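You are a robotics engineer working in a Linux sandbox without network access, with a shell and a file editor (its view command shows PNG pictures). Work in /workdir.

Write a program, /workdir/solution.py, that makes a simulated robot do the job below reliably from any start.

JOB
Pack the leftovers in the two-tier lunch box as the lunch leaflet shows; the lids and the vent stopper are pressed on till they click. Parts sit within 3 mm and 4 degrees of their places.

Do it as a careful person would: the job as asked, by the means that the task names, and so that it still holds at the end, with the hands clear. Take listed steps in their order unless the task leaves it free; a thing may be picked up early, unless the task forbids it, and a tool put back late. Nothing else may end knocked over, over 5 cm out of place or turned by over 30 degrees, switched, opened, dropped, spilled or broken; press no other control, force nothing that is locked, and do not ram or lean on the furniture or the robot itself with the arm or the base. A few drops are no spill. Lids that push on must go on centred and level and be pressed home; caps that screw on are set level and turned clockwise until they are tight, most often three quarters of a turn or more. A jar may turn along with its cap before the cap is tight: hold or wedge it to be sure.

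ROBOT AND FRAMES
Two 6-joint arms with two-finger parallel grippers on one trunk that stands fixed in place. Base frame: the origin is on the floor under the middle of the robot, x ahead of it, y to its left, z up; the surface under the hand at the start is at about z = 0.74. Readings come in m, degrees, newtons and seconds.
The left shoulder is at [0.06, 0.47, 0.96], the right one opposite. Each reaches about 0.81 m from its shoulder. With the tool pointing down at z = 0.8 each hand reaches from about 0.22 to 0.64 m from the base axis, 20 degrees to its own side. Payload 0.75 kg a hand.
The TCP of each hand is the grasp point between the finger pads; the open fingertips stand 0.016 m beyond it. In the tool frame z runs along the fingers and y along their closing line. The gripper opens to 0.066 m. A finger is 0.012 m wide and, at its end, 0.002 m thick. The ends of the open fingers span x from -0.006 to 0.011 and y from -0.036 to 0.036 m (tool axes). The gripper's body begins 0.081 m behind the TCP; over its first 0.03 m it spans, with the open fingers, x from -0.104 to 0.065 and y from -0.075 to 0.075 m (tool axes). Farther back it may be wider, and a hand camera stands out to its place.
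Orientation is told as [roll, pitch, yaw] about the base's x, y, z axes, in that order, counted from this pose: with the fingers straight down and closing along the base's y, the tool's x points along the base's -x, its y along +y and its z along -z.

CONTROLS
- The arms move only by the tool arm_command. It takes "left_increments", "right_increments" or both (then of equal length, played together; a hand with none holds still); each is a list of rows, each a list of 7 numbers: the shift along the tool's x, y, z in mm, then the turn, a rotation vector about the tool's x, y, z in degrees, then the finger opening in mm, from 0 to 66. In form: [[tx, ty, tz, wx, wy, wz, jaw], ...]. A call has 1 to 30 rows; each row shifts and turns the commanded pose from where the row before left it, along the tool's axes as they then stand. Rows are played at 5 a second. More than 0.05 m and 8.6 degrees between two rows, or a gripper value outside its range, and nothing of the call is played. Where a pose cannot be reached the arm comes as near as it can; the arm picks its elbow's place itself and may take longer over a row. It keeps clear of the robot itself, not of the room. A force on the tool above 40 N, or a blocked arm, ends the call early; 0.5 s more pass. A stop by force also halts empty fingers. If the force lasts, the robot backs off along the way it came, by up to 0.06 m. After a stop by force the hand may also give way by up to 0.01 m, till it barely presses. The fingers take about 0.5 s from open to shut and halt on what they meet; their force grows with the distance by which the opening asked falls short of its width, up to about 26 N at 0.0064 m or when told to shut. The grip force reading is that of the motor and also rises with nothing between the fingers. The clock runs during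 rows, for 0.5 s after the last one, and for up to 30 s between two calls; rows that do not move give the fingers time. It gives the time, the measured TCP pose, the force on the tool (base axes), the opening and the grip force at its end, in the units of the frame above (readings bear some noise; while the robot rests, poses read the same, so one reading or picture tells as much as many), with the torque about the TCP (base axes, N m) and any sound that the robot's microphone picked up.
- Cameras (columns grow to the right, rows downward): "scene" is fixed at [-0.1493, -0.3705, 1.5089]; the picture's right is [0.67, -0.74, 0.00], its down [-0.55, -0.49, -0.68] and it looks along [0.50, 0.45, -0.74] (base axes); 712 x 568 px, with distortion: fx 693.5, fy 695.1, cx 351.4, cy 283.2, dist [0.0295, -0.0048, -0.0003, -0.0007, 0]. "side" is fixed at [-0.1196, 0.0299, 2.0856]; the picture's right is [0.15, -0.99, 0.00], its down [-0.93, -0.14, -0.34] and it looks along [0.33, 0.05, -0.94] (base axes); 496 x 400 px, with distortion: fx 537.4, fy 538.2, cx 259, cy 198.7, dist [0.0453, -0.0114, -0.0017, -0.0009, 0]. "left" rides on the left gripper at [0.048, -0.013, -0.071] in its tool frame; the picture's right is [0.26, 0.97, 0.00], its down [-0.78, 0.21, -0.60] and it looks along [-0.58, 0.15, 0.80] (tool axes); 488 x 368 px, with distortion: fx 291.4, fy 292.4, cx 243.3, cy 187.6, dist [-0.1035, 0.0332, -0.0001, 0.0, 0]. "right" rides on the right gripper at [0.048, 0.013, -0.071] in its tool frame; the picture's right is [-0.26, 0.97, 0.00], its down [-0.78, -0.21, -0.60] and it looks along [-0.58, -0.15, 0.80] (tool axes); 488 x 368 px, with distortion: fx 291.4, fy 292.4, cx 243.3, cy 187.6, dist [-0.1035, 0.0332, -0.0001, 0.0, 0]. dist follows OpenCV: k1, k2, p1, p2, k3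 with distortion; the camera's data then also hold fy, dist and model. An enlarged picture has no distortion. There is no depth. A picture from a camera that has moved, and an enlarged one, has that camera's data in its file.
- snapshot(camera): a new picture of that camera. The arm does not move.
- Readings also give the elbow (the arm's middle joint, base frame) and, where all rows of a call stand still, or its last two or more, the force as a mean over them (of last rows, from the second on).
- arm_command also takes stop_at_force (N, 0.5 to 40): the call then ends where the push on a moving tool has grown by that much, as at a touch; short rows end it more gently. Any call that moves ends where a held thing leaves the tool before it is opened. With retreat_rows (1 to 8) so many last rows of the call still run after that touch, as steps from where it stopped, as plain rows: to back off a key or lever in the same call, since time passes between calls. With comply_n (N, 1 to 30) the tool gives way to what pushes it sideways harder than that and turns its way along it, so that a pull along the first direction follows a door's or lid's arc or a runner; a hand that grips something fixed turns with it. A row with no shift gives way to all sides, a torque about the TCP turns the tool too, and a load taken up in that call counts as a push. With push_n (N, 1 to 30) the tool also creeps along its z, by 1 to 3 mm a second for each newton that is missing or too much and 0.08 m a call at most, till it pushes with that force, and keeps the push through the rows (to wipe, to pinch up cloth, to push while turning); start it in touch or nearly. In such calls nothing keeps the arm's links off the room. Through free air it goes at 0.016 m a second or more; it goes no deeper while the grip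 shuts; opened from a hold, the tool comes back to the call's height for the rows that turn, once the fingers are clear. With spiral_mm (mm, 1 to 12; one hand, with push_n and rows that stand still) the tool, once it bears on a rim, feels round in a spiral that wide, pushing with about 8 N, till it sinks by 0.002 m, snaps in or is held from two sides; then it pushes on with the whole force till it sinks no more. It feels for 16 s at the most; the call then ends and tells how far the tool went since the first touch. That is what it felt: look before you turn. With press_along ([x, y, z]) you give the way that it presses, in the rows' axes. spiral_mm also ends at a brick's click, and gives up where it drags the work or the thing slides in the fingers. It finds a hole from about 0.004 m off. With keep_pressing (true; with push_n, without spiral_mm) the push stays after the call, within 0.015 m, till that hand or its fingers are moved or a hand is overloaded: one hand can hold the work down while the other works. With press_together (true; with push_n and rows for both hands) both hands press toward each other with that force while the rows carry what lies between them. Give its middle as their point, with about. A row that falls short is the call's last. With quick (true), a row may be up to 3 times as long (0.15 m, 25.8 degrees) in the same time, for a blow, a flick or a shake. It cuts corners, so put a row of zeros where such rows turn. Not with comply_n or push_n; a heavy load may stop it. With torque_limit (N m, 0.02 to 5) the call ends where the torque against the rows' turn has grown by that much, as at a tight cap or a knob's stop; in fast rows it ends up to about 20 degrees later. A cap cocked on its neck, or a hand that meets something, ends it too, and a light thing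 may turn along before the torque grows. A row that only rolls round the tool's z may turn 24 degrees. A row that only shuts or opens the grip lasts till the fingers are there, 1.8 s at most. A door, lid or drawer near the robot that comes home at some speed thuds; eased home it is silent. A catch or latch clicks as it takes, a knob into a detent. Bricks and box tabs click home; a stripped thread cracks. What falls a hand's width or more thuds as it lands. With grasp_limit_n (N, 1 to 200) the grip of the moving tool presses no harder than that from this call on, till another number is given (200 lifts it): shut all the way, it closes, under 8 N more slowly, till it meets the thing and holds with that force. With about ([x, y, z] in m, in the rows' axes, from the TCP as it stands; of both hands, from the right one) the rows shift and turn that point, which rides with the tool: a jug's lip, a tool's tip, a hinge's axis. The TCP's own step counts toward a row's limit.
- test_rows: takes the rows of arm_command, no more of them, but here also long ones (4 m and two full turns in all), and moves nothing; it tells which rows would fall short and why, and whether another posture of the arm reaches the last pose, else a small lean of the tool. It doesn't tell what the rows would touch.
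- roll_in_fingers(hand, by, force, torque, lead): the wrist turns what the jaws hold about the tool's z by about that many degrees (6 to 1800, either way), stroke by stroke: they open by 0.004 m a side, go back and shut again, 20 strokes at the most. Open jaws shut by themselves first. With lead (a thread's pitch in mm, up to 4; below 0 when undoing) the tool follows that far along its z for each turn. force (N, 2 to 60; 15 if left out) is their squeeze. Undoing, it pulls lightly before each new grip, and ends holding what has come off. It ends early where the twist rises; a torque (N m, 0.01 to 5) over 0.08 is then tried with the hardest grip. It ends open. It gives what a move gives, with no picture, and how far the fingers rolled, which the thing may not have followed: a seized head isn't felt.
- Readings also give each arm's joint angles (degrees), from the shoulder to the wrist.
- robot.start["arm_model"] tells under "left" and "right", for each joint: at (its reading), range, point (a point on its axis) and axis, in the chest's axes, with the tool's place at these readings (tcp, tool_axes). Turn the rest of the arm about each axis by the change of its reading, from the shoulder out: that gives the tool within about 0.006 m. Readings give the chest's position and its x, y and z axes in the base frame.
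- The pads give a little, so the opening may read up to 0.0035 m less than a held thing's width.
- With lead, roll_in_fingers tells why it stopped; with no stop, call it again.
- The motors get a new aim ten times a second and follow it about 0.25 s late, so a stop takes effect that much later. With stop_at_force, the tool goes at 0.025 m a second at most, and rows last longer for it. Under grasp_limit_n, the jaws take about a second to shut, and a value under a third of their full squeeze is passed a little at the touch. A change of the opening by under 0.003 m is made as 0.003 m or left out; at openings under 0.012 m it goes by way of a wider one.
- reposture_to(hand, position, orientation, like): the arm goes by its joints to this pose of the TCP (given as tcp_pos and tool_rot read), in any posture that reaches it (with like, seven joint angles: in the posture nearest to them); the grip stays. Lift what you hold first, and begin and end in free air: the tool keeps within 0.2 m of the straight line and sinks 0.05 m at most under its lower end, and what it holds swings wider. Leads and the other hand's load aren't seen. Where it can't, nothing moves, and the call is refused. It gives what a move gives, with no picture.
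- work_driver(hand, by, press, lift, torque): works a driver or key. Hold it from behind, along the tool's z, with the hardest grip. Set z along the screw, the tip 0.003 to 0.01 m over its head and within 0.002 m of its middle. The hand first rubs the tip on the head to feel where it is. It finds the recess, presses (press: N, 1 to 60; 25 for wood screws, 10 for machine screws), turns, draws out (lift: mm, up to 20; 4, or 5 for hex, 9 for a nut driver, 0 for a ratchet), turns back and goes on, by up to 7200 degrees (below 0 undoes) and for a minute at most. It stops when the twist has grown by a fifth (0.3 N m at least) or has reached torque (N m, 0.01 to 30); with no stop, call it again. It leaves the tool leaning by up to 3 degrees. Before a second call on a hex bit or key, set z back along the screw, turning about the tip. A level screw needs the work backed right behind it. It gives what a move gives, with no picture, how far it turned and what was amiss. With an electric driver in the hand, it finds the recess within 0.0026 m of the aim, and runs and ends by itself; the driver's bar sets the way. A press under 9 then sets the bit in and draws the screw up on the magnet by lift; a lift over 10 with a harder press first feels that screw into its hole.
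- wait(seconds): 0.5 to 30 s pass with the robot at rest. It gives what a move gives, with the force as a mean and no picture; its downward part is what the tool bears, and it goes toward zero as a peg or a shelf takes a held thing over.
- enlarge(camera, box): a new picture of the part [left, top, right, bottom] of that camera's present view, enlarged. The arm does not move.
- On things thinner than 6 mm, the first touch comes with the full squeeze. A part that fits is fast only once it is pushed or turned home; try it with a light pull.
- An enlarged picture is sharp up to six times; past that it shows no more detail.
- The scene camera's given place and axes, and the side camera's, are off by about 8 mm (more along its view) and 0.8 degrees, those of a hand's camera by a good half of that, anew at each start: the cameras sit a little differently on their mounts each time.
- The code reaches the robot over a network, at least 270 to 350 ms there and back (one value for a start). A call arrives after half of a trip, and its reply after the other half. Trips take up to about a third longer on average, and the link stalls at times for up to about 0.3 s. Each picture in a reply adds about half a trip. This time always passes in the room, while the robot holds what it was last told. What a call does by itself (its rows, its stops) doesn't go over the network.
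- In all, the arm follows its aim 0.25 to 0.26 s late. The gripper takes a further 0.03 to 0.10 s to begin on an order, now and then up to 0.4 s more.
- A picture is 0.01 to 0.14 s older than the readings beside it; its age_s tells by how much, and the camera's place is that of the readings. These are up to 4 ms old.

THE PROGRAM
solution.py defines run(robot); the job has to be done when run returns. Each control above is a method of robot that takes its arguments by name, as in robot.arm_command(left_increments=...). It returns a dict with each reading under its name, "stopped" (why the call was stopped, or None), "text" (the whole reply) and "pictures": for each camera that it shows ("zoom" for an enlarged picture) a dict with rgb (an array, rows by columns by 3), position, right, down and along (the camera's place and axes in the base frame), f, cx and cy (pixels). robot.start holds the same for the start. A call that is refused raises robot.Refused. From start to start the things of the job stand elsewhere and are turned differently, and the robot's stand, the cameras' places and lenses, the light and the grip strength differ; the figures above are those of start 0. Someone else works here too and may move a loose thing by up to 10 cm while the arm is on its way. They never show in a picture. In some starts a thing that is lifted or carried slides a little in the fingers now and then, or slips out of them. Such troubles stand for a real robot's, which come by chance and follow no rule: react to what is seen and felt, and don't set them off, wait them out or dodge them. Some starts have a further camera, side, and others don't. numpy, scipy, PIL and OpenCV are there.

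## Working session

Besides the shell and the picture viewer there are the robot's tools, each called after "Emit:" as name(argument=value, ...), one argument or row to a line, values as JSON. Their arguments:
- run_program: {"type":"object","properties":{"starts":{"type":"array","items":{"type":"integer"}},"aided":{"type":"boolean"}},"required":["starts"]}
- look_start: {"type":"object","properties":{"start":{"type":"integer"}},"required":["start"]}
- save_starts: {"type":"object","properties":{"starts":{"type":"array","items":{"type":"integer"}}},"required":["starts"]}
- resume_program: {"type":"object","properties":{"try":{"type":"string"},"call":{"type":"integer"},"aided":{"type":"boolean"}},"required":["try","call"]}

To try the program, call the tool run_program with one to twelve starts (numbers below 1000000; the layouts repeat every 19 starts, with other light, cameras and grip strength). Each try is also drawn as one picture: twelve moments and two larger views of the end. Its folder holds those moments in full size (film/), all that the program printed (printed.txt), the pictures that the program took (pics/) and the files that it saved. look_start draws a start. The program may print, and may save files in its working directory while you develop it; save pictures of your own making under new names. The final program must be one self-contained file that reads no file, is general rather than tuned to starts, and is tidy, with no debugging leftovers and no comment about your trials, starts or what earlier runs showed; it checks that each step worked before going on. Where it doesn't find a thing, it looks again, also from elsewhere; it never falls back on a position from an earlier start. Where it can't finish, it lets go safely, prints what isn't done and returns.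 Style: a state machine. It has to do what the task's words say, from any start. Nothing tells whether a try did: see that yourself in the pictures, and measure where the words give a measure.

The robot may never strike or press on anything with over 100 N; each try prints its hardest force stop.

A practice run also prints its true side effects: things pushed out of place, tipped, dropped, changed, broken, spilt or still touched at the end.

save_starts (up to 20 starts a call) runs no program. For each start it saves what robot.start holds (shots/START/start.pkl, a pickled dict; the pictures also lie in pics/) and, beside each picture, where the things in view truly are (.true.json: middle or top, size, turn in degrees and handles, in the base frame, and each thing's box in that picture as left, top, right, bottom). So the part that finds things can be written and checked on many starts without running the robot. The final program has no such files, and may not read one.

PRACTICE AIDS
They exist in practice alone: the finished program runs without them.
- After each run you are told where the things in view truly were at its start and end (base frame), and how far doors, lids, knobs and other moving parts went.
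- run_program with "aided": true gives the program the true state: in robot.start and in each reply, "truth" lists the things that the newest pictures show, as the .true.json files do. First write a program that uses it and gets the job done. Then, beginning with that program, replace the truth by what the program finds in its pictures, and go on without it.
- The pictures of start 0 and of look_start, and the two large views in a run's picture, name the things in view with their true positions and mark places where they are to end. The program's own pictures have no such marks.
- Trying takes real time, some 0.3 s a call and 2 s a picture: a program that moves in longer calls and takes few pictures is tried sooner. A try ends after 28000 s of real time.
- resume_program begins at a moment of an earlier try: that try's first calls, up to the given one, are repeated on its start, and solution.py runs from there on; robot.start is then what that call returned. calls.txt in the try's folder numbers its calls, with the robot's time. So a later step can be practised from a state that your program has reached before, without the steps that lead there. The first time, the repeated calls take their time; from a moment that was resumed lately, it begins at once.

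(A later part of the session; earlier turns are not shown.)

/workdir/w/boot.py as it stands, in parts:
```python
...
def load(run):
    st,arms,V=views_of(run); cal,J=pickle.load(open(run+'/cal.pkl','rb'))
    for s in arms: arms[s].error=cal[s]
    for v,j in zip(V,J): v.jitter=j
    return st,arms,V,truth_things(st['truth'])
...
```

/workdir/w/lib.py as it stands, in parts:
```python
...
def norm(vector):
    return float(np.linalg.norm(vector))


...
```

```bash
cd /workdir && cat w/fin.py; sed -n '/> plan plum/,/RESULT/p' runs/022_start10/dev.txt | cut -c1-190 | head -90
```

```text
"""True places of the packed things over time (aided runs): prints the last known and the worst ones."""
from series import *
def rel_truth(log):
    box={}; hist=[]
    for n,(name,k,rep,p) in enumerate(log):
        tr=rep.get('truth')
        if not tr: continue
        now={KN[u['name']]:u for u in tr if KN.get(u['name']) in (LOWER_TIER,UPPER_TIER)}; box.update(now); row=[]
        for u in tr:
            kind=KN.get(u['name'])
            if kind in (None,LOWER_TIER): continue
            z=u['centre'][2]-kind.size[2]/2; tier=UPPER_TIER if z>.792 and kind is not UPPER_TIER else LOWER_TIER
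            b=box.get(tier)
            if not b: continue
            B=flat_pose(*b['centre'][:2],b['centre'][2]-.027,b['yaw']*DEG); p=apply(inverse(B),[*u['centre'][:2],z])*1e3
            if abs(p[0])<90 and abs(p[1])<60 and -3<p[2]<(52 if kind is UPPER_TIER else 32):
                key=(kind.name[:3]+('2' if kind is DIVIDER and tier is UPPER_TIER else ''),0 if kind in (DIVIDER,UPPER_TIER) else int(np.sign(p[1])))
                off=p[:2]-(np.sign(p[:2])*(51,31) if key[1] else 0)
                row.append((key,off,wrap(u['yaw']*DEG-yaw_of(B),np.pi/2)/DEG if kind.period else 0,p[2]))
        hist.append((n+1,row))
    return hist
if __name__=='__main__':
  for run in sys.argv[1:]:
    if not os.path.exists(run+'/log.pkl'): continue
    st,log=pickle.load(open(run+'/log.pkl','rb')); last={}
    for n,row in rel_truth(log):
        for key,off,yaw,z in row: last[key]=(n,off,yaw,z)
    print(run[5:],' '.join('%s%s%.1f%s'%(k[0],'*' if norm(v[1])>2.7 or abs(v[2])>3 else ':',norm(v[1]),'/%d'%round(v[2]) if abs(v[2])>1.5 else '') for k,v in sorted(last.items(),key=lambda kv:kv[1][0])))
> plan plum call 224 t=482
  leg right last cost 4.4 pick [  0.   -28.    38.46] place [424.04  73.1  838.32] [ -0.   -28.    59.37] open 45 cpu 0.7
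> preview plum call 224 t=482
  look 227 cal (-0.3 0.1 0.9|0.2 0.2 -0.1) box (-0.1 0.6 -0.0|-0.0 -0.0 -0.2) upp:120/120 +3
  look 229 cal (-0.1 0.2 0.6|0.2 0.2 -0.1) box (0.1 0.8 -0.0|-0.0 -0.0 -0.2)  +3
> approach plum call 229 t=492
  look 231 cal (-0.1 0.4 -0.1|0.1 0.0 -0.1) box (0.0 0.0 0.0|0.0 0.0 0.0) plu:30/33 +3
  look 233 cal (0.0 0.4 -0.5|0.1 0.1 -0.2) box (0.0 0.0 0.0|0.0 0.0 0.0) plu:35/56 +1
> grasp plum call 233 t=497
  settle 236 (0.2 -0.9 0.2|-0.1 0.0 -0.3) F [-1.1 -0.8 -0.8]
  settle 238 (0.5 0.5 0.1|0.2 -0.0 -0.2) F [ 2.7  2.1 -0.5]
  gap 29.6 (0.8 0.0 -0.2|0.0 0.0 0.0)
> carry plum call 240 t=506
  load q0.41 seen0.69 (-0.7 -0.2 1.7|0.0 0.0 0.0) gap 29.6
  look 242 cal (-0.3 0.1 0.5|0.1 0.2 -0.1) box (-0.4 -0.5 -0.0|-0.0 -0.0 -0.0) upp:100/101 +4
  load q0.31 seen0.72 (-2.0 -0.4 3.2|0.0 0.0 0.0) gap 29.6
  look 244 cal (-0.2 0.2 0.6|0.1 0.2 -0.1) box (-0.1 -0.3 -0.0|-0.0 -0.0 0.1)  +2
> set_down plum call 244 t=515
  settle 250 (-0.4 1.1 -0.7|0.2 -0.0 0.2) F [3.9 6.  0.5]
  settle 255 (0.0 -1.1 -1.8|-0.3 -0.2 0.0) F [ 1.7  3.1 -0.1]
  lower 256 entry 17 (0.8 0.4 2.9|0.3 0.0 0.1) F [-0.2 -0.6 -0.7]
> release plum call 256 t=537
> check plum call 259 t=540
  look 262 cal (-0.1 0.3 0.1|0.0 0.0 -0.0) box (0.2 -0.5 0.0|-0.0 -0.0 0.1) upp:142/142 plu:24/24 +7
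  look 263 cal (-0.1 0.5 0.7|0.0 -0.0 -0.0) box (0.3 -0.2 -0.0|-0.0 -0.0 0.1) upp:196/196 plu:21/45 +2
  others plu [55.6 28.6 10. ] [54.  29.  14.1] ;
> tick_off plum call 263 t=549
  RESULT plum [55.6 28.6 10. ] yaw 0.0 TRUE [54.  29.  14.1] yaw 0 tilt 0 corr 0 setb 0
> plan plum call 263 t=549
  leg right last cost 4.1 pick [ 0.   20.   60.42] place [366.17  68.46 831.79] [ -0.    20.   -75.68] open 45 cpu 0.6
> preview plum call 263 t=549
  look 266 cal (-0.1 -0.3 0.3|0.0 0.0 0.1) box (-0.1 0.1 -0.0|0.0 0.0 -0.0) plu:24/24 upp:107/107 plu:11/31 +13
  look 268 cal (-0.0 -0.1 0.9|0.1 0.0 0.1) box (0.0 0.2 -0.0|-0.0 0.0 0.1) upp:52/69 plu:0/11 +8
> approach plum call 268 t=559
  look 270 cal (-0.4 -0.7 -0.3|-0.2 0.2 0.2) box (0.0 0.0 0.0|0.0 0.0 0.0) plu:33/33 +3
  look 272 cal (0.2 -1.2 0.4|-0.1 0.2 0.1) box (0.0 0.0 0.0|0.0 0.0 0.0) plu:58/58 +1
> grasp plum call 272 t=566
  settle 275 (-0.5 0.2 0.5|0.0 0.1 0.0) F [-4.1 -2.1 -1.2]
  settle 278 (0.7 0.1 0.4|0.1 -0.2 0.0) F [ 0.1 -0.6 -0.3]
  gap 29.5 (0.4 0.0 0.7|0.0 0.0 0.0)
> carry plum call 280 t=574
  load q0.98 seen0.71 (0.4 -0.2 0.6|0.0 -0.0 -0.0) gap 29.5
  look 282 cal (-0.1 -0.3 1.1|0.1 0.0 0.1) box (-0.1 -0.2 -0.0|0.0 -0.0 -0.0) upp:79/79 plu:10/33 +8
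  load q1.00 seen0.71 (-0.1 -0.4 1.1|0.0 -0.0 0.0) gap 29.5
  look 284 cal (0.2 -0.2 0.7|0.1 0.0 0.0) box (0.2 -0.0 -0.0|0.0 -0.0 -0.0) upp:28/35 plu:4/26 +5
> set_down plum call 284 t=584
  settle 286 (0.4 0.0 -0.6|-0.2 -0.2 0.0) F [ 3.7  5.3 -0.2]
  settle 290 (0.4 -0.4 -1.1|-0.1 -0.0 0.1) F [-2.7 -4.9 -1.9]
  lower 291 entry 21 (0.2 0.0 0.2|-0.0 0.2 -0.0) F [3.6 5.9 0.1]
> release plum call 291 t=594
> check plum call 294 t=605
  look 297 cal (0.0 0.7 0.7|0.0 0.0 -0.0) box (-0.1 0.1 0.0|-0.0 -0.0 -0.0) upp:141/141 plu:24/24 +8
  look 298 cal (0.0 0.9 1.1|0.0 -0.0 -0.0) box (-0.0 0.3 0.0|-0.0 -0.0 -0.0) upp:193/193 plu:21/45 plu:22/42 +2
  others flu [ 55.6 -31.2   9.9] [ 56.  -31.    9.5] ; plu [55.6 28.6 10. ] [54.  29.  14.1] ; plu [ 57.2 -33.4  10. ] [ 56.  -32.   14.1] ;
> tick_off plum call 298 t=612
  RESULT plum [ 57.2 -33.4  10. ] yaw 0.0 TRUE [ 56.  -32.   14.1] yaw 0 tilt 0 corr 0 setb 0
```

```bash
cd /workdir && cat w/series.py | head -40; cat > w/t50.py <<'E'
"""trace of cup and plum truth around each plum release"""
from series import *
import re
for run in sys.argv[1:]:
    st,log=pickle.load(open(run+'/log.pkl','rb'))
    txt=open(run+'/dev.txt').read()
    sd=[int(x) for x in re.findall(r'> set_down plum call (\d+)',txt)]
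    rl=[int(x) for x in re.findall(r'> release plum call (\d+)',txt)]
    for r in rl[:3]:
        s=max(x for x in sd if x<r)
        tr=log[r][2]['truth']; side='right' if 'right_increments' in log[r][1] else 'left'
        tcp=np.array(log[r][2][side+'_tcp_pos'])
        if tcp[2]<.8: continue
        print(run,'release',r,side,log[r][2][side+'_tool_rot'])
        c0=None
        for n in range(s-1,r+4):
            rep=log[n][2]; tr=rep.get('truth') or []
            cups=[u for u in tr if u['name']=='fluted cup']; pl=[u for u in tr if u['name']=='small plum']
            if not cups or not pl or side+'_tcp_pos' not in rep: continue
            if c0 is None: c0=np.array(min(cups,key=lambda u:norm(np.array(u['centre'])-tcp))['centre'])
            c=min(cups,key=lambda u:norm(np.array(u['centre'])-c0)); p=min(pl,key=lambda u:norm(np.array(u['centre'])-rep[side+'_tcp_pos']))
            if n>=r-3: print('  ',n+1,'cup',np.round((c['centre']-c0)*1e3),c['tilt'],'plum',np.round((p['centre']-c0)*1e3),'tcp',np.round((rep[side+'_tcp_pos']-c0)*1e3,1),'gap',rep[side+'_finger_gap'])
E
python3 w/t50.py runs/022_start{10,14,1,6,15,18,8}
```

```text
"""Offline replay of look series saved by dev/j.py."""
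from data import *
KINDS={k.name:k for k in [*INVENTORY,DECK,SEALED_POT]}
def thing_of(p):
    t=Thing(KINDS[p[0]],p[1].copy()); t.packed,_,t.inspected=p[2:5]; return t
class Run:
    def __init__(s,run):
        s.run=run; s.start,s.log=pickle.load(open(run+'/log.pkl','rb')); s.series=pickle.load(open(run+'/series.pkl','rb'))
        s.files=[f for f in sorted(glob.glob(run+'/pics/*.png'),key=lambda f:int(os.path.basename(f).split('_')[0])) if not os.path.basename(f).startswith('000')]
        r=R(); r.start=s.start; s.robot=r; s.arms={k:Arm(r,k) for k in('left','right')}
    def pic(s,i):
        f=s.files[i-1]; j=json.load(open(f[:-3]+'json')); j['rgb']=cv2.imread(f)[:,:,::-1].copy(); return j
    def setup(s,S):
        arm=s.arms[S['side']]
        for k,v in S['arm'].items(): setattr(arm,k,np.copy(v) if v.ndim else float(v))
        sc=Scene(); sc.things[:]=[thing_of(p) for p in S['things']]; sc.missing=[]
        arm.load,arm.held=(Thing(KINDS[S['load'][0]],np.eye(4)),S['load'][1].copy()) if S['load'] else (None,None)
        e=Eyes(s.robot,sc); T=sc.things
        s.box=T[S['box']] if S['box'] is not None else None; s.thing=arm.load or (T[S['thing']] if S['thing'] is not None else None)
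        return arm,sc,e,{T[i]:d for i,d in S['doubts'].items()}
    def replay(s,S,error=None,doubts=None):
        arm,sc,e,d=s.setup(S); e.begin(arm,doubts(s,d) if doubts else d,S['error'] if error is None else error)
        for l in S['looks']:
            arm.q,arm.gap=l['q'],l['gap']; e.picture=lambda a,part=None: s.pic(l['pic']); e.look(); yield e,l
def true_pose(truth,t,near=None):
    kind=POT if t.kind is SEALED_POT else t.kind
    c=[u for u in truth or [] if KN.get(u['name']) is kind]
    if not c: return None
    u=min(c,key=lambda u:norm(np.array(u['centre'])-t.middle))
    if norm(np.array(u['centre'])-t.middle)>.03: return None
    yaw=u['yaw']*DEG+(np.pi/2 if kind is DIVIDER else 0)
    yaw=yaw_of(t.pose)+wrap(yaw-yaw_of(t.pose),np.pi) if kind.period else yaw_of(t.pose)
    return flat_pose(*u['centre'][:2],u['centre'][2]-kind.size[2]/2,yaw)
runs/022_start10 release 256 right [-2.8, -31.7, 63.3]
   254 cup [0. 0. 0.] 0 plum [-4. -5. 17.] tcp [-12.7   5.3  35.9] gap 0.0296
   255 cup [-1. -1.  0.] 0 plum [-3. -6. 17.] tcp [-12.2   4.8  36.6] gap 0.0296
   256 cup [-1. -1.  0.] 0 plum [-3. -4. 19.] tcp [-11.4   6.2  38.3] gap 0.0296
   257 cup [-1. -1.  0.] 0 plum [-2. -4.  8.] tcp [-10.9   5.9  38.4] gap 0.0346
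   258 cup [-1. -1.  0.] 0 plum [-2. -4.  8.] tcp [-19.4  -9.4  67.9] gap 0.0346
   259 cup [-1. -1.  0.] 0 plum [-2. -4.  8.] tcp [-20.4  -9.3  67.9] gap 0.0656
   260 cup [-1. -1.  0.] 0 plum [  58. -336.  -50.] tcp [-115.3 -497.8  188.3] gap 0.0656
runs/022_start10 release 291 right [4.1, 20.7, -72.8]
   289 cup [0. 0. 0.] 0 plum [-1.  0. 14.] tcp [-4.3  2.  24.7] gap 0.0295
   290 cup [0. 0. 0.] 0 plum [-1. -1. 14.] tcp [-4.1  1.5 25.1] gap 0.0295
   291 cup [-1. -1.  0.] 0 plum [-1. -1. 13.] tcp [-4.3  1.9 23.3] gap 0.0293
   292 cup [-1. -1.  1.] 0 plum [-1. -1. 13.] tcp [-4.1  1.5 23.4] gap 0.0295
   293 cup [-1. -6.  0.] 0 plum [-2. -6.  8.] tcp [ -0.3 -14.   60.1] gap 0.0343
   294 cup [-1. -6.  0.] 0 plum [-2. -6.  8.] tcp [ -0.2 -13.9  60.5] gap 0.066
   295 cup [-1. -6.  0.] 0 plum [-2. -6.  8.] tcp [ -53.9 -495.6  187.9] gap 0.066
runs/022_start14 release 164 right [-4.6, -21.4, 62.2]
   162 cup [0. 0. 0.] 0 plum [-1. -4. 15.] tcp [-7.   4.3 29.6] gap 0.0291
   163 cup [0. 0. 0.] 0 plum [-1. -3. 18.] tcp [-6.3  5.3 32.1] gap 0.0291
   164 cup [0. 0. 0.] 0 plum [-2. -3. 15.] tcp [-7.7  4.9 29.9] gap 0.0291
   165 cup [-5. -2.  4.] 7 plum [-3. -3. 12.] tcp [-7.1  5.5 30.3] gap 0.0336
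   166 cup [-9. -9. 24.] 7 plum [-8. -9. 32.] tcp [-11.8  -1.   50.9] gap 0.0336
   167 cup [-10.  -9.  25.] 7 plum [-9. -9. 33.] tcp [-12.   -1.3  51.5] gap 0.0342
   168 cup [ -5. -62.   0.] 0 plum [-70. -48. 199.] tcp [-83.7 -39.  217.6] gap 0.0343
runs/022_start1 release 169 right [0.6, -9.0, 47.0]
   167 cup [0. 0. 0.] 0 plum [ 1. -1. 26.] tcp [ 1.7 -2.9 41.7] gap 0.0298
   168 cup [0. 0. 0.] 0 plum [ 1. -1. 19.] tcp [ 1.5 -2.7 34.7] gap 0.0298
   169 cup [0. 0. 0.] 0 plum [ 1. -1. 15.] tcp [ 1.2 -3.4 30.7] gap 0.0298
   170 cup [-1. -2.  0.] 0 plum [-1. -2.  8.] tcp [ 1.  -3.1 30.5] gap 0.0348
   171 cup [-1. -3.  0.] 0 plum [-1. -3.  8.] tcp [-2.5 -5.9 62.4] gap 0.0348
   172 cup [-1. -3.  0.] 0 plum [-1. -3.  8.] tcp [-2.5 -6.9 62.6] gap 0.0658
   173 cup [-1. -3.  0.] 0 plum [  51. -330.  -50.] tcp [ -83.9 -450.4  190.4] gap 0.0658
runs/022_start1 release 231 right [-0.2, -8.6, 16.9]
   229 cup [0. 0. 0.] 0 plum [ 1.  0. 15.] tcp [ 2.6 -2.2 30.8] gap 0.0298
   230 cup [0. 0. 0.] 0 plum [ 0. -1. 16.] tcp [ 1.5 -3.3 32. ] gap 0.0298
   231 cup [0. 0. 0.] 0 plum [ 0. -1. 12.] tcp [ 1.8 -2.9 28.4] gap 0.0298
   232 cup [-1. -1.  0.] 0 plum [-1. -1.  8.] tcp [ 1.6 -2.5 28.7] gap 0.0343
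   233 cup [-1. -2.  0.] 0 plum [-2. -2.  8.] tcp [-4.8 -3.2 62.3] gap 0.0348
   234 cup [-1. -2.  0.] 0 plum [-2. -2.  8.] tcp [-4.8 -4.2 61.2] gap 0.0658
   235 cup [-1. -2.  0.] 0 plum [-2. -2.  8.] tcp [ -22.5 -448.7  188.9] gap 0.0658
runs/022_start6 release 261 right [2.5, -29.7, 57.8]
   259 cup [0. 0. 0.] 0 plum [-1. -2. 17.] tcp [-2.  -5.9 37.4] gap 0.0296
   260 cup [0. 0. 0.] 0 plum [-1. -3. 16.] tcp [-2.3 -6.4 36.1] gap 0.0296
   261 cup [0. 0. 0.] 0 plum [-2. -2. 17.] tcp [-2.6 -5.5 37.5] gap 0.0296
   262 cup [1. 0. 0.] 0 plum [-2. -2.  8.] tcp [-3.5 -4.8 37.5] gap 0.035
   263 cup [0. 0. 0.] 0 plum [-2. -1.  8.] tcp [-14.7 -19.8  65.1] gap 0.035
   264 cup [0. 0. 0.] 0 plum [-2. -1.  8.] tcp [-14.4 -19.6  65.5] gap 0.0657
   265 cup [0. 0. 0.] 0 plum [  47. -324.  -50.] tcp [-114.5 -488.7  187.4] gap 0.0657
runs/022_start6 release 296 right [-0.5, 23.3, -75.9]
   294 cup [-2. -1.  0.] 0 plum [ 0.  0. 16.] tcp [ 1.7 -6.1 34.3] gap 0.0293
   295 cup [ 0. -1.  0.] 0 plum [ 1.  0. 13.] tcp [ 2.3 -6.1 30.9] gap 0.0293
   296 cup [ 0. -1.  0.] 0 plum [ 0.  0. 14.] tcp [ 1.6 -5.4 31.9] gap 0.0293
   297 cup [ 1. -1.  0.] 0 plum [1. 0. 8.] tcp [ 2.  -5.7 31.7] gap 0.0338
   298 cup [ 0. -4.  0.] 0 plum [ 0. -3.  8.] tcp [  5.5 -20.6  67.3] gap 0.0342
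   299 cup [ 0. -4.  0.] 0 plum [ 0. -3.  8.] tcp [  5.  -20.1  67.9] gap 0.0661
   300 cup [ 0. -4.  0.] 0 plum [ 0. -3.  8.] tcp [ -53.3 -490.3  186.9] gap 0.0661
runs/022_start15 release 170 right [1.9, 4.1, -14.4]
   168 cup [0. 0. 0.] 0 plum [ 0.  0. 25.] tcp [ 1.2 -0.9 41.9] gap 0.0296
   169 cup [0. 0. 0.] 0 plum [ 0. -1. 18.] tcp [ 0.5 -1.9 35.4] gap 0.0296
   170 cup [0. 0. 0.] 0 plum [ 1.  0. 15.] tcp [ 1.6 -1.1 32.5] gap 0.0296
   171 cup [0. 0. 0.] 0 plum [1. 0. 8.] tcp [ 0.9 -1.8 31.5] gap 0.0348
   172 cup [0. 0. 0.] 0 plum [1. 0. 8.] tcp [ 0.6 -1.  60.4] gap 0.0348
   173 cup [0. 0. 0.] 0 plum [1. 0. 8.] tcp [ 0.8 -0.9 60.4] gap 0.0657
   174 cup [0. 0. 0.] 0 plum [ 104. -332.  -50.] tcp [ -61.4 -396.5  189.5] gap 0.0657
runs/022_start15 release 205 right [3.6, 2.0, 30.2]
   203 cup [0. 0. 0.] 0 plum [-1. -1. 25.] tcp [-0.6 -0.1 41.7] gap 0.0296
   204 cup [0. 0. 0.] 0 plum [-1. -1. 15.] tcp [-0.9  0.6 31.9] gap 0.0296
   205 cup [0. 0. 0.] 0 plum [-1. -1. 12.] tcp [-0.4  0.4 28.5] gap 0.0296
   206 cup [-1. -1.  1.] 0 plum [-2. -2.  8.] tcp [-0.5  0.7 28.8] gap 0.0338
   207 cup [-2. -1. 35.] 0 plum [-2. -2. 42.] tcp [-1.5  0.2 63. ] gap 0.0338
   208 cup [-1. -1. 35.] 2 plum [-1. -1. 43.] tcp [-0.7  0.9 64.3] gap 0.0367
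   209 cup [61.  5.  0.] 0 plum [  -2. -401.  174.] tcp [  -0.2 -392.8  191.7] gap 0.0369
runs/022_start15 release 329 right [0.0, -4.0, 150.4]
   327 cup [0. 0. 0.] 0 plum [-62.  -5.  15.] tcp [-67.1  -2.3  31.1] gap 0.0302
   328 cup [0. 0. 0.] 0 plum [-62.  -5.  14.] tcp [-67.8  -2.9  30.4] gap 0.0302
   329 cup [0. 0. 0.] 0 plum [-62.  -6.  11.] tcp [-67.9  -4.   27.6] gap 0.0302
   330 cup [0. 0. 0.] 0 plum [-64.  -7.   4.] tcp [-67.9  -3.3  27.7] gap 0.0342
   331 cup [0. 0. 0.] 0 plum [-64.  -7.   4.] tcp [-67.9  -2.4  62.9] gap 0.0342
   332 cup [0. 0. 0.] 0 plum [-64.  -7.   4.] tcp [-67.7  -3.   62.7] gap 0.0659
   333 cup [0. 0. 0.] 0 plum [-64.  -7.   4.] tcp [ -62.1 -398.3  188.4] gap 0.0659
runs/022_start18 release 161 right [-1.3, -8.7, 68.9]
   159 cup [0. 0. 0.] 0 plum [ 0. -1. 15.] tcp [ 0.6 -2.6 27.8] gap 0.029
   160 cup [0. 0. 0.] 0 plum [ 0.  0. 18.] tcp [ 1.2 -1.3 31. ] gap 0.029
   161 cup [0. 0. 0.] 0 plum [ 0. -1. 13.] tcp [ 1.  -2.  25.7] gap 0.029
   162 cup [ 0. -1.  0.] 0 plum [0. 0. 8.] tcp [ 0.8 -1.9 26.2] gap 0.035
   163 cup [-1. -2.  0.] 0 plum [-1. -1.  8.] tcp [-1.9 -7.  61.5] gap 0.035
   164 cup [-1. -2.  0.] 0 plum [-1. -1.  8.] tcp [-1.2 -7.3 61.8] gap 0.066
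   165 cup [-1. -2.  0.] 0 plum [ 116. -370.  -50.] tcp [ -82.3 -445.7  190.1] gap 0.066
runs/022_start18 release 224 right [-2.0, -18.6, 69.6]
   222 cup [0. 0. 0.] 0 plum [-2. -2. 14.] tcp [-1.6 -4.8 25.5] gap 0.029
   223 cup [0. 0. 0.] 0 plum [-1.  0. 16.] tcp [-0.8 -3.5 27.2] gap 0.029
   224 cup [-1. -1.  0.] 0 plum [-2. -2. 12.] tcp [-2.1 -5.1 23.7] gap 0.029
   225 cup [-2. -2.  1.] 0 plum [-1. -3.  9.] tcp [-2.1 -4.5 25.2] gap 0.034
   226 cup [ -7. -10.  20.] 0 plum [ -5. -12.  27.] tcp [ -6.4 -13.   43.5] gap 0.034
   227 cup [ -6. -10.  19.] 1 plum [ -5. -12.  26.] tcp [ -6.  -13.1  44.5] gap 0.0373
   228 cup [  5. -62.   0.] 0 plum [ -84. -511.  173.] tcp [ -78.8 -507.2  192.4] gap 0.0373
runs/022_start8 release 219 right [3.3, -18.8, 54.5]
   217 cup [0. 0. 0.] 0 plum [ 1. -2. 17.] tcp [ 3.4 -9.4 31.1] gap 0.0291
   218 cup [0. 0. 0.] 0 plum [-1. -1. 18.] tcp [ 2.5 -8.2 31.4] gap 0.0291
   219 cup [0. 0. 0.] 0 plum [-1. -2. 15.] tcp [ 1.7 -9.1 28. ] gap 0.0291
   220 cup [-1. -2.  0.] 0 plum [-1. -2.  8.] tcp [ 2.9 -8.3 30.9] gap 0.0342
   221 cup [-1. -2.  0.] 0 plum [-1. -2.  8.] tcp [ -3.8 -19.   63.6] gap 0.0342
   222 cup [-1. -2.  0.] 0 plum [-1. -2.  8.] tcp [ -3.8 -18.9  63.8] gap 0.066
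   223 cup [-1. -2.  0.] 0 plum [  99. -317.  -50.] tcp [-113.4 -482.5  188.6] gap 0.066
runs/022_start8 release 253 right [3.4, -20.9, 99.4]
   251 cup [0. 0. 0.] 0 plum [-1. -1. 12.] tcp [ 2.8 -7.4 30.4] gap 0.0291
   252 cup [0. 0. 0.] 0 plum [-1.  0. 13.] tcp [ 3.3 -6.4 31. ] gap 0.0291
   253 cup [-1.  0.  0.] 0 plum [-1. -1. 10.] tcp [ 2.8 -7.7 28.7] gap 0.0291
   254 cup [-1. -1.  1.] 1 plum [-1. -2.  8.] tcp [ 3.1 -7.7 29. ] gap 0.0306
   255 cup [  1. -17.  42.] 1 plum [  1. -18.  49.] tcp [  4.5 -23.7  70.1] gap 0.0306
   256 cup [ -8. -18.   0.] 0 plum [-11. -18.   8.] tcp [  5.2 -22.5  71.9] gap 0.0657
   257 cup [ -8. -18.   0.] 0 plum [-11. -18.   8.] tcp [ -52.  -484.7  190.8] gap 0.0657
```

```bash
cd /workdir && cat src/70_eyes.py && for s in 3 1 6 8 10 12 14 15 17 18; do echo "== $s"; awk '/^> /{p=($0 ~ /(carry|grasp|set_down) plum/)} p' runs/022_start$s/dev.txt | grep -E "gap|lower" | cut -c1-100 | head -9; done
```

```text
# ---------------------------------------------------------------- looking from close by

WHOLE, ROUND_SIGHT = (0.0, 0.0, 1.0, 1.0), (0.25, 0.03, 0.75, 0.53)  # parts of a hand camera's picture


class Eyes:
    """Takes series of pictures with a hand camera, and keeps the scene and the arm's calibration true to them."""

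    def __init__(self, robot, scene):
        self.robot, self.scene = robot, scene
        self.arm, self.views, self.beliefs = None, [], []

    def picture(self, arm, part=WHOLE):
        height, width = self.robot.start["pictures"][arm.side]["rgb"].shape[:2]
        box = np.multiply(part, (width, height, width, height)).round().astype(int).tolist()
        return self.robot.enlarge(camera=arm.side, box=box)["pictures"]["zoom"]

    def begin(self, arm, doubts, error=None):
        """Starts a series in one posture of the arm, whose error may be known. Some things may be off by a doubt."""
        arm.error = arm.expected = arm.surveyed if error is None else error
        arm.spread = arm.LOCAL_SPREAD * (1.0 if error is None else 0.4)
        self.arm, self.views = arm, []
        packed = [thing for thing in self.scene.packed() if thing not in doubts]
        self.beliefs = [Belief([thing], doubts.get(thing, leeway(0.7, 0.3, 0.7)))
                        for thing in self.scene.things if thing not in packed and thing.kind not in FIXTURES]
        if packed:
            self.beliefs.append(Belief(packed, leeway(1.5, 0.1, 0.7)))

    def look(self, part=WHOLE):
        view = View(self.arm, self.picture(self.arm, part), self.scene.things)
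        view.hide_fingers()
        if self.arm.load:
            self.fit_load(view)
        self.views.append(view)
        things = [thing for thing in self.scene.in_the_open() if thing.kind not in FIXTURES]
        for reach in (14, 7, 4, 3):
            sightings = [Sighting(view, thing, reach) for view in self.views for thing in things]
            things = list(dict.fromkeys(s.thing for s in sightings if s.visible))
            clear = [s for s in sightings if s.visible > 8 and len(s.points) > 0.4 * s.visible]
            adjust(clear, self.beliefs, [self.arm], max(1.0, reach / 3), 2)

    def fit_load(self, view):
        """Finds how the thing in the fingers sits, and hides it in the view. Returns the agreement."""
        arm, thing = view.arm, view.arm.load
        tool, sway = arm.true_tool(view.q), thing.kind.hold.sway
        thing.pose = tool @ arm.held
        spread = np.r_[1.2 * MM, 0.4 * MM, 2.5 * MM, sway, sway, DEG if thing.kind.period else 0.0]
        view.things = ()
        result = fit(thing, [view], spread, (20, 10, 5, 4), tool @ pose(TIP / 2))
        view.things = self.scene.things
        arm.held = inverse(tool) @ thing.pose
        for body in thing.kind.bodies:
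            local = apply(inverse(view.camera) @ thing.pose, body)
            view.cover(view.pixels(np.c_[local[:, :2], np.maximum(local[:, 2], 0.01)]), 3)
        return result

    def misses(self, thing):
        """Whether the newest view shows that a thing is not where it should be, or that it fits better close by.

        The box is judged together with what is in it.
        """
        view, group = self.views[-1], [thing]
        if thing.packed and thing.kind in (LOWER_TIER, *COVERS):
            group = [member for member in self.scene.in_the_open() if member.packed]
        quality, seen = agreement([Sighting(view, member, 3) for member in group])
        if seen < 0.15 or quality < 0.45:
            return seen >= 0.15
        quality = max(quality, agreement([Sighting(view, thing, 3)])[0])
        if quality > 0.85:
            return False
        foot = np.r_[thing.middle[:2], thing.points[:, 2].min()]
        with self.scene.without(group):
            rivals = self.scene.locate(thing.kind, [view], foot, 60 * MM)
        return any(other > quality + 0.15 and norm((rival.middle - thing.middle)[:2]) > 6 * MM for other, rival in rivals)
== 3
  gap 29.7 (0.6 0.0 0.4|0.0 0.0 0.0)
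  load q0.83 seen0.71 (0.0 0.0 0.6|-0.0 -0.0 -0.0) gap 29.7
  load q0.98 seen0.71 (-0.0 -0.2 0.4|-0.0 -0.0 -0.0) gap 29.7
  lower 275 entry 3 (-0.2 0.6 0.7|0.2 -0.1 0.2) F [3.2 3.8 0.3]
  gap 29.7 (-0.1 0.0 0.1|0.0 0.0 0.0)
  load q0.46 seen0.71 (-0.5 -0.2 1.1|0.0 -0.0 0.0) gap 29.7
  load q0.53 seen0.71 (-0.9 0.1 1.7|0.0 -0.0 0.0) gap 29.7
  lower 304 entry 17 (-0.3 -1.0 -0.0|0.0 0.0 -0.2) F [-3.1  2.7 -1. ]
  gap 29.4 (-0.4 0.0 -0.0|0.0 0.0 0.0)
== 1
  gap 29.8 (0.2 0.0 0.0|0.0 0.0 0.0)
  load q0.57 seen0.70 (-0.4 0.1 0.5|0.0 -0.0 0.0) gap 29.8
  load q0.65 seen0.71 (-0.9 0.3 2.2|0.0 -0.0 0.0) gap 29.8
  lower 169 entry 17 (-0.3 -0.4 -1.6|-0.0 0.0 0.1) F [4.4 7.9 0.5]
  gap 29.8 (0.3 0.0 -0.0|0.0 0.0 0.0)
  load q0.70 seen0.70 (-0.6 0.1 0.8|0.0 -0.0 0.0) gap 29.8
  load q0.67 seen0.71 (-0.9 0.2 2.0|0.0 0.0 -0.0) gap 29.8
  lower 231 entry 21 (-0.1 0.4 0.2|-0.1 0.0 -0.2) F [-0.6 -1.5 -1.2]
== 6
  gap 29.6 (0.4 0.0 0.8|0.0 0.0 0.0)
  load q0.53 seen0.72 (0.3 0.2 2.3|-0.0 0.0 0.0) gap 29.6
  load q0.54 seen0.71 (-0.4 0.1 3.2|-0.0 0.0 -0.0) gap 29.6
  lower 261 entry 17 (-0.8 0.2 1.2|0.0 -0.0 0.0) F [ 1.6  0.5 -1.5]
  gap 29.3 (-0.2 0.0 -0.1|0.0 0.0 0.0)
  load q0.96 seen0.68 (-0.8 0.0 0.2|0.0 -0.0 -0.0) gap 29.3
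  load q0.98 seen0.68 (-1.3 -0.0 0.9|0.0 0.0 -0.0) gap 29.3
  lower 296 entry 21 (0.1 -0.2 1.7|0.1 0.0 0.1) F [ 2.   2.4 -0.9]
== 8
  gap 29.1 (0.1 0.0 -0.4|0.0 0.0 0.0)
  load q0.57 seen0.68 (-0.3 -0.3 -0.6|-0.0 -0.0 -0.0) gap 29.1
  load q0.45 seen0.68 (-0.7 -0.4 0.0|-0.0 0.0 -0.0) gap 29.1
  lower 219 entry 17 (-0.9 -0.4 -1.1|-0.0 0.2 0.3) F [-3.2 -5.5 -1.5]
  gap 29.1 (0.1 0.0 0.5|0.0 0.0 0.0)
  load q0.66 seen0.68 (0.0 -0.2 0.5|-0.0 -0.0 -0.0) gap 29.1
  load q0.67 seen0.67 (-0.9 -0.3 1.3|-0.0 0.0 -0.0) gap 29.1
  lower 253 entry 21 (-0.2 -0.9 1.4|-0.2 0.0 0.2) F [-3.8 -5.4 -2. ]
== 10
  gap 29.6 (0.8 0.0 -0.2|0.0 0.0 0.0)
  load q0.41 seen0.69 (-0.7 -0.2 1.7|0.0 0.0 0.0) gap 29.6
  load q0.31 seen0.72 (-2.0 -0.4 3.2|0.0 0.0 0.0) gap 29.6
  lower 256 entry 17 (0.8 0.4 2.9|0.3 0.0 0.1) F [-0.2 -0.6 -0.7]
  gap 29.5 (0.4 0.0 0.7|0.0 0.0 0.0)
  load q0.98 seen0.71 (0.4 -0.2 0.6|0.0 -0.0 -0.0) gap 29.5
  load q1.00 seen0.71 (-0.1 -0.4 1.1|0.0 -0.0 0.0) gap 29.5
  lower 291 entry 21 (0.2 0.0 0.2|-0.0 0.2 -0.0) F [3.6 5.9 0.1]
== 12
  gap 29.7 (0.5 0.0 0.0|0.0 0.0 0.0)
  load q0.83 seen0.70 (-0.0 0.4 0.6|0.0 0.0 0.0) gap 29.7
  load q0.83 seen0.72 (-0.4 0.6 1.5|0.0 0.0 0.0) gap 29.7
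  lower 177 entry 17 (-0.7 0.3 -2.0|-0.2 0.1 -0.1) F [-2.  -0.8 -1.8]
  gap 29.7 (0.8 0.0 0.2|0.0 0.0 0.0)
  load q0.87 seen0.69 (0.4 0.4 0.5|0.0 0.0 0.0) gap 29.7
  load q0.89 seen0.70 (0.2 0.6 1.2|0.0 0.0 -0.0) gap 29.7
  lower 212 entry 21 (-0.2 0.3 0.7|0.1 0.1 0.1) F [-0.3  0.8 -0.9]
== 14
  gap 29.1 (0.7 0.0 0.0|0.0 0.0 0.0)
  load q0.71 seen0.68 (-0.1 -0.3 -0.5|-0.0 0.0 -0.0) gap 29.1
  load q0.75 seen0.68 (-0.6 0.2 1.3|-0.0 -0.0 -0.0) gap 29.1
  lower 164 entry 17 (-0.9 -1.4 0.1|-0.2 0.1 0.2) F [-0.9 -1.5 -1.7]
== 15
  gap 29.6 (-0.2 0.0 0.5|0.0 0.0 0.0)
  load q0.15 seen0.71 (-1.4 0.0 1.5|-0.0 0.0 -0.0) gap 29.6
  load q0.00 seen0.70 (-1.4 0.0 1.5|-0.0 0.0 -0.0) gap 29.6
  lower 170 entry 17 (0.8 0.5 0.5|0.1 -0.0 0.1) F [3.2 6.2 0. ]
  gap 29.6 (0.0 0.0 0.0|0.0 0.0 0.0)
  load q0.53 seen0.71 (-1.0 0.1 1.1|-0.0 -0.0 0.0) gap 29.6
  load q0.70 seen0.72 (-1.6 0.1 2.6|-0.0 -0.0 0.0) gap 29.6
  lower 205 entry 21 (0.0 -0.5 -1.0|-0.2 0.1 -0.2) F [-1.7 -1.9 -0.1]
  gap 30.2 (0.1 0.0 -0.6|0.0 0.0 0.0)
== 17
  gap 29.0 (0.7 0.0 -0.3|0.0 0.0 0.0)
  load q0.57 seen0.68 (0.0 -0.3 -0.9|-0.0 -0.0 -0.0) gap 29.0
  load q0.61 seen0.68 (-0.4 -0.3 -0.2|-0.0 0.0 -0.0) gap 29.0
  load q0.70 seen0.68 (-0.3 -0.4 -0.2|0.0 0.0 0.0) gap 29.0
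  load q0.57 seen0.69 (-0.8 -0.5 0.2|0.0 -0.0 0.0) gap 29.0
  lower 313 entry 17 (0.7 0.3 3.1|0.1 -0.0 -0.2) F [-5.8 -9.4 -1.4]
  gap 29.7 (0.2 0.0 0.4|0.0 0.0 0.0)
  load q0.96 seen0.68 (-0.0 -0.5 -0.8|-0.0 -0.0 0.0) gap 29.7
  load q1.00 seen0.69 (-0.6 -0.6 -0.0|-0.0 -0.0 0.0) gap 29.7
== 18
  gap 29.0 (0.5 0.0 0.5|0.0 0.0 0.0)
  load q0.62 seen0.69 (-0.5 -0.2 0.4|0.0 0.0 0.0) gap 29.0
  load q0.83 seen0.70 (-0.8 -0.1 1.8|0.0 -0.0 0.0) gap 29.0
  lower 161 entry 17 (-0.0 -0.5 -1.7|-0.1 0.0 -0.1) F [ 2.6  4.8 -1.1]
  gap 29.0 (0.1 0.0 -0.1|0.0 0.0 0.0)
  load q0.76 seen0.67 (-0.7 -0.2 -0.1|0.0 -0.0 0.0) gap 29.0
  load q0.83 seen0.67 (-0.9 -0.3 1.0|0.0 0.0 0.0) gap 29.0
  lower 224 entry 21 (-0.9 -1.0 0.3|-0.1 0.2 -0.0) F [-3.3 -4.6 -1.2]
```

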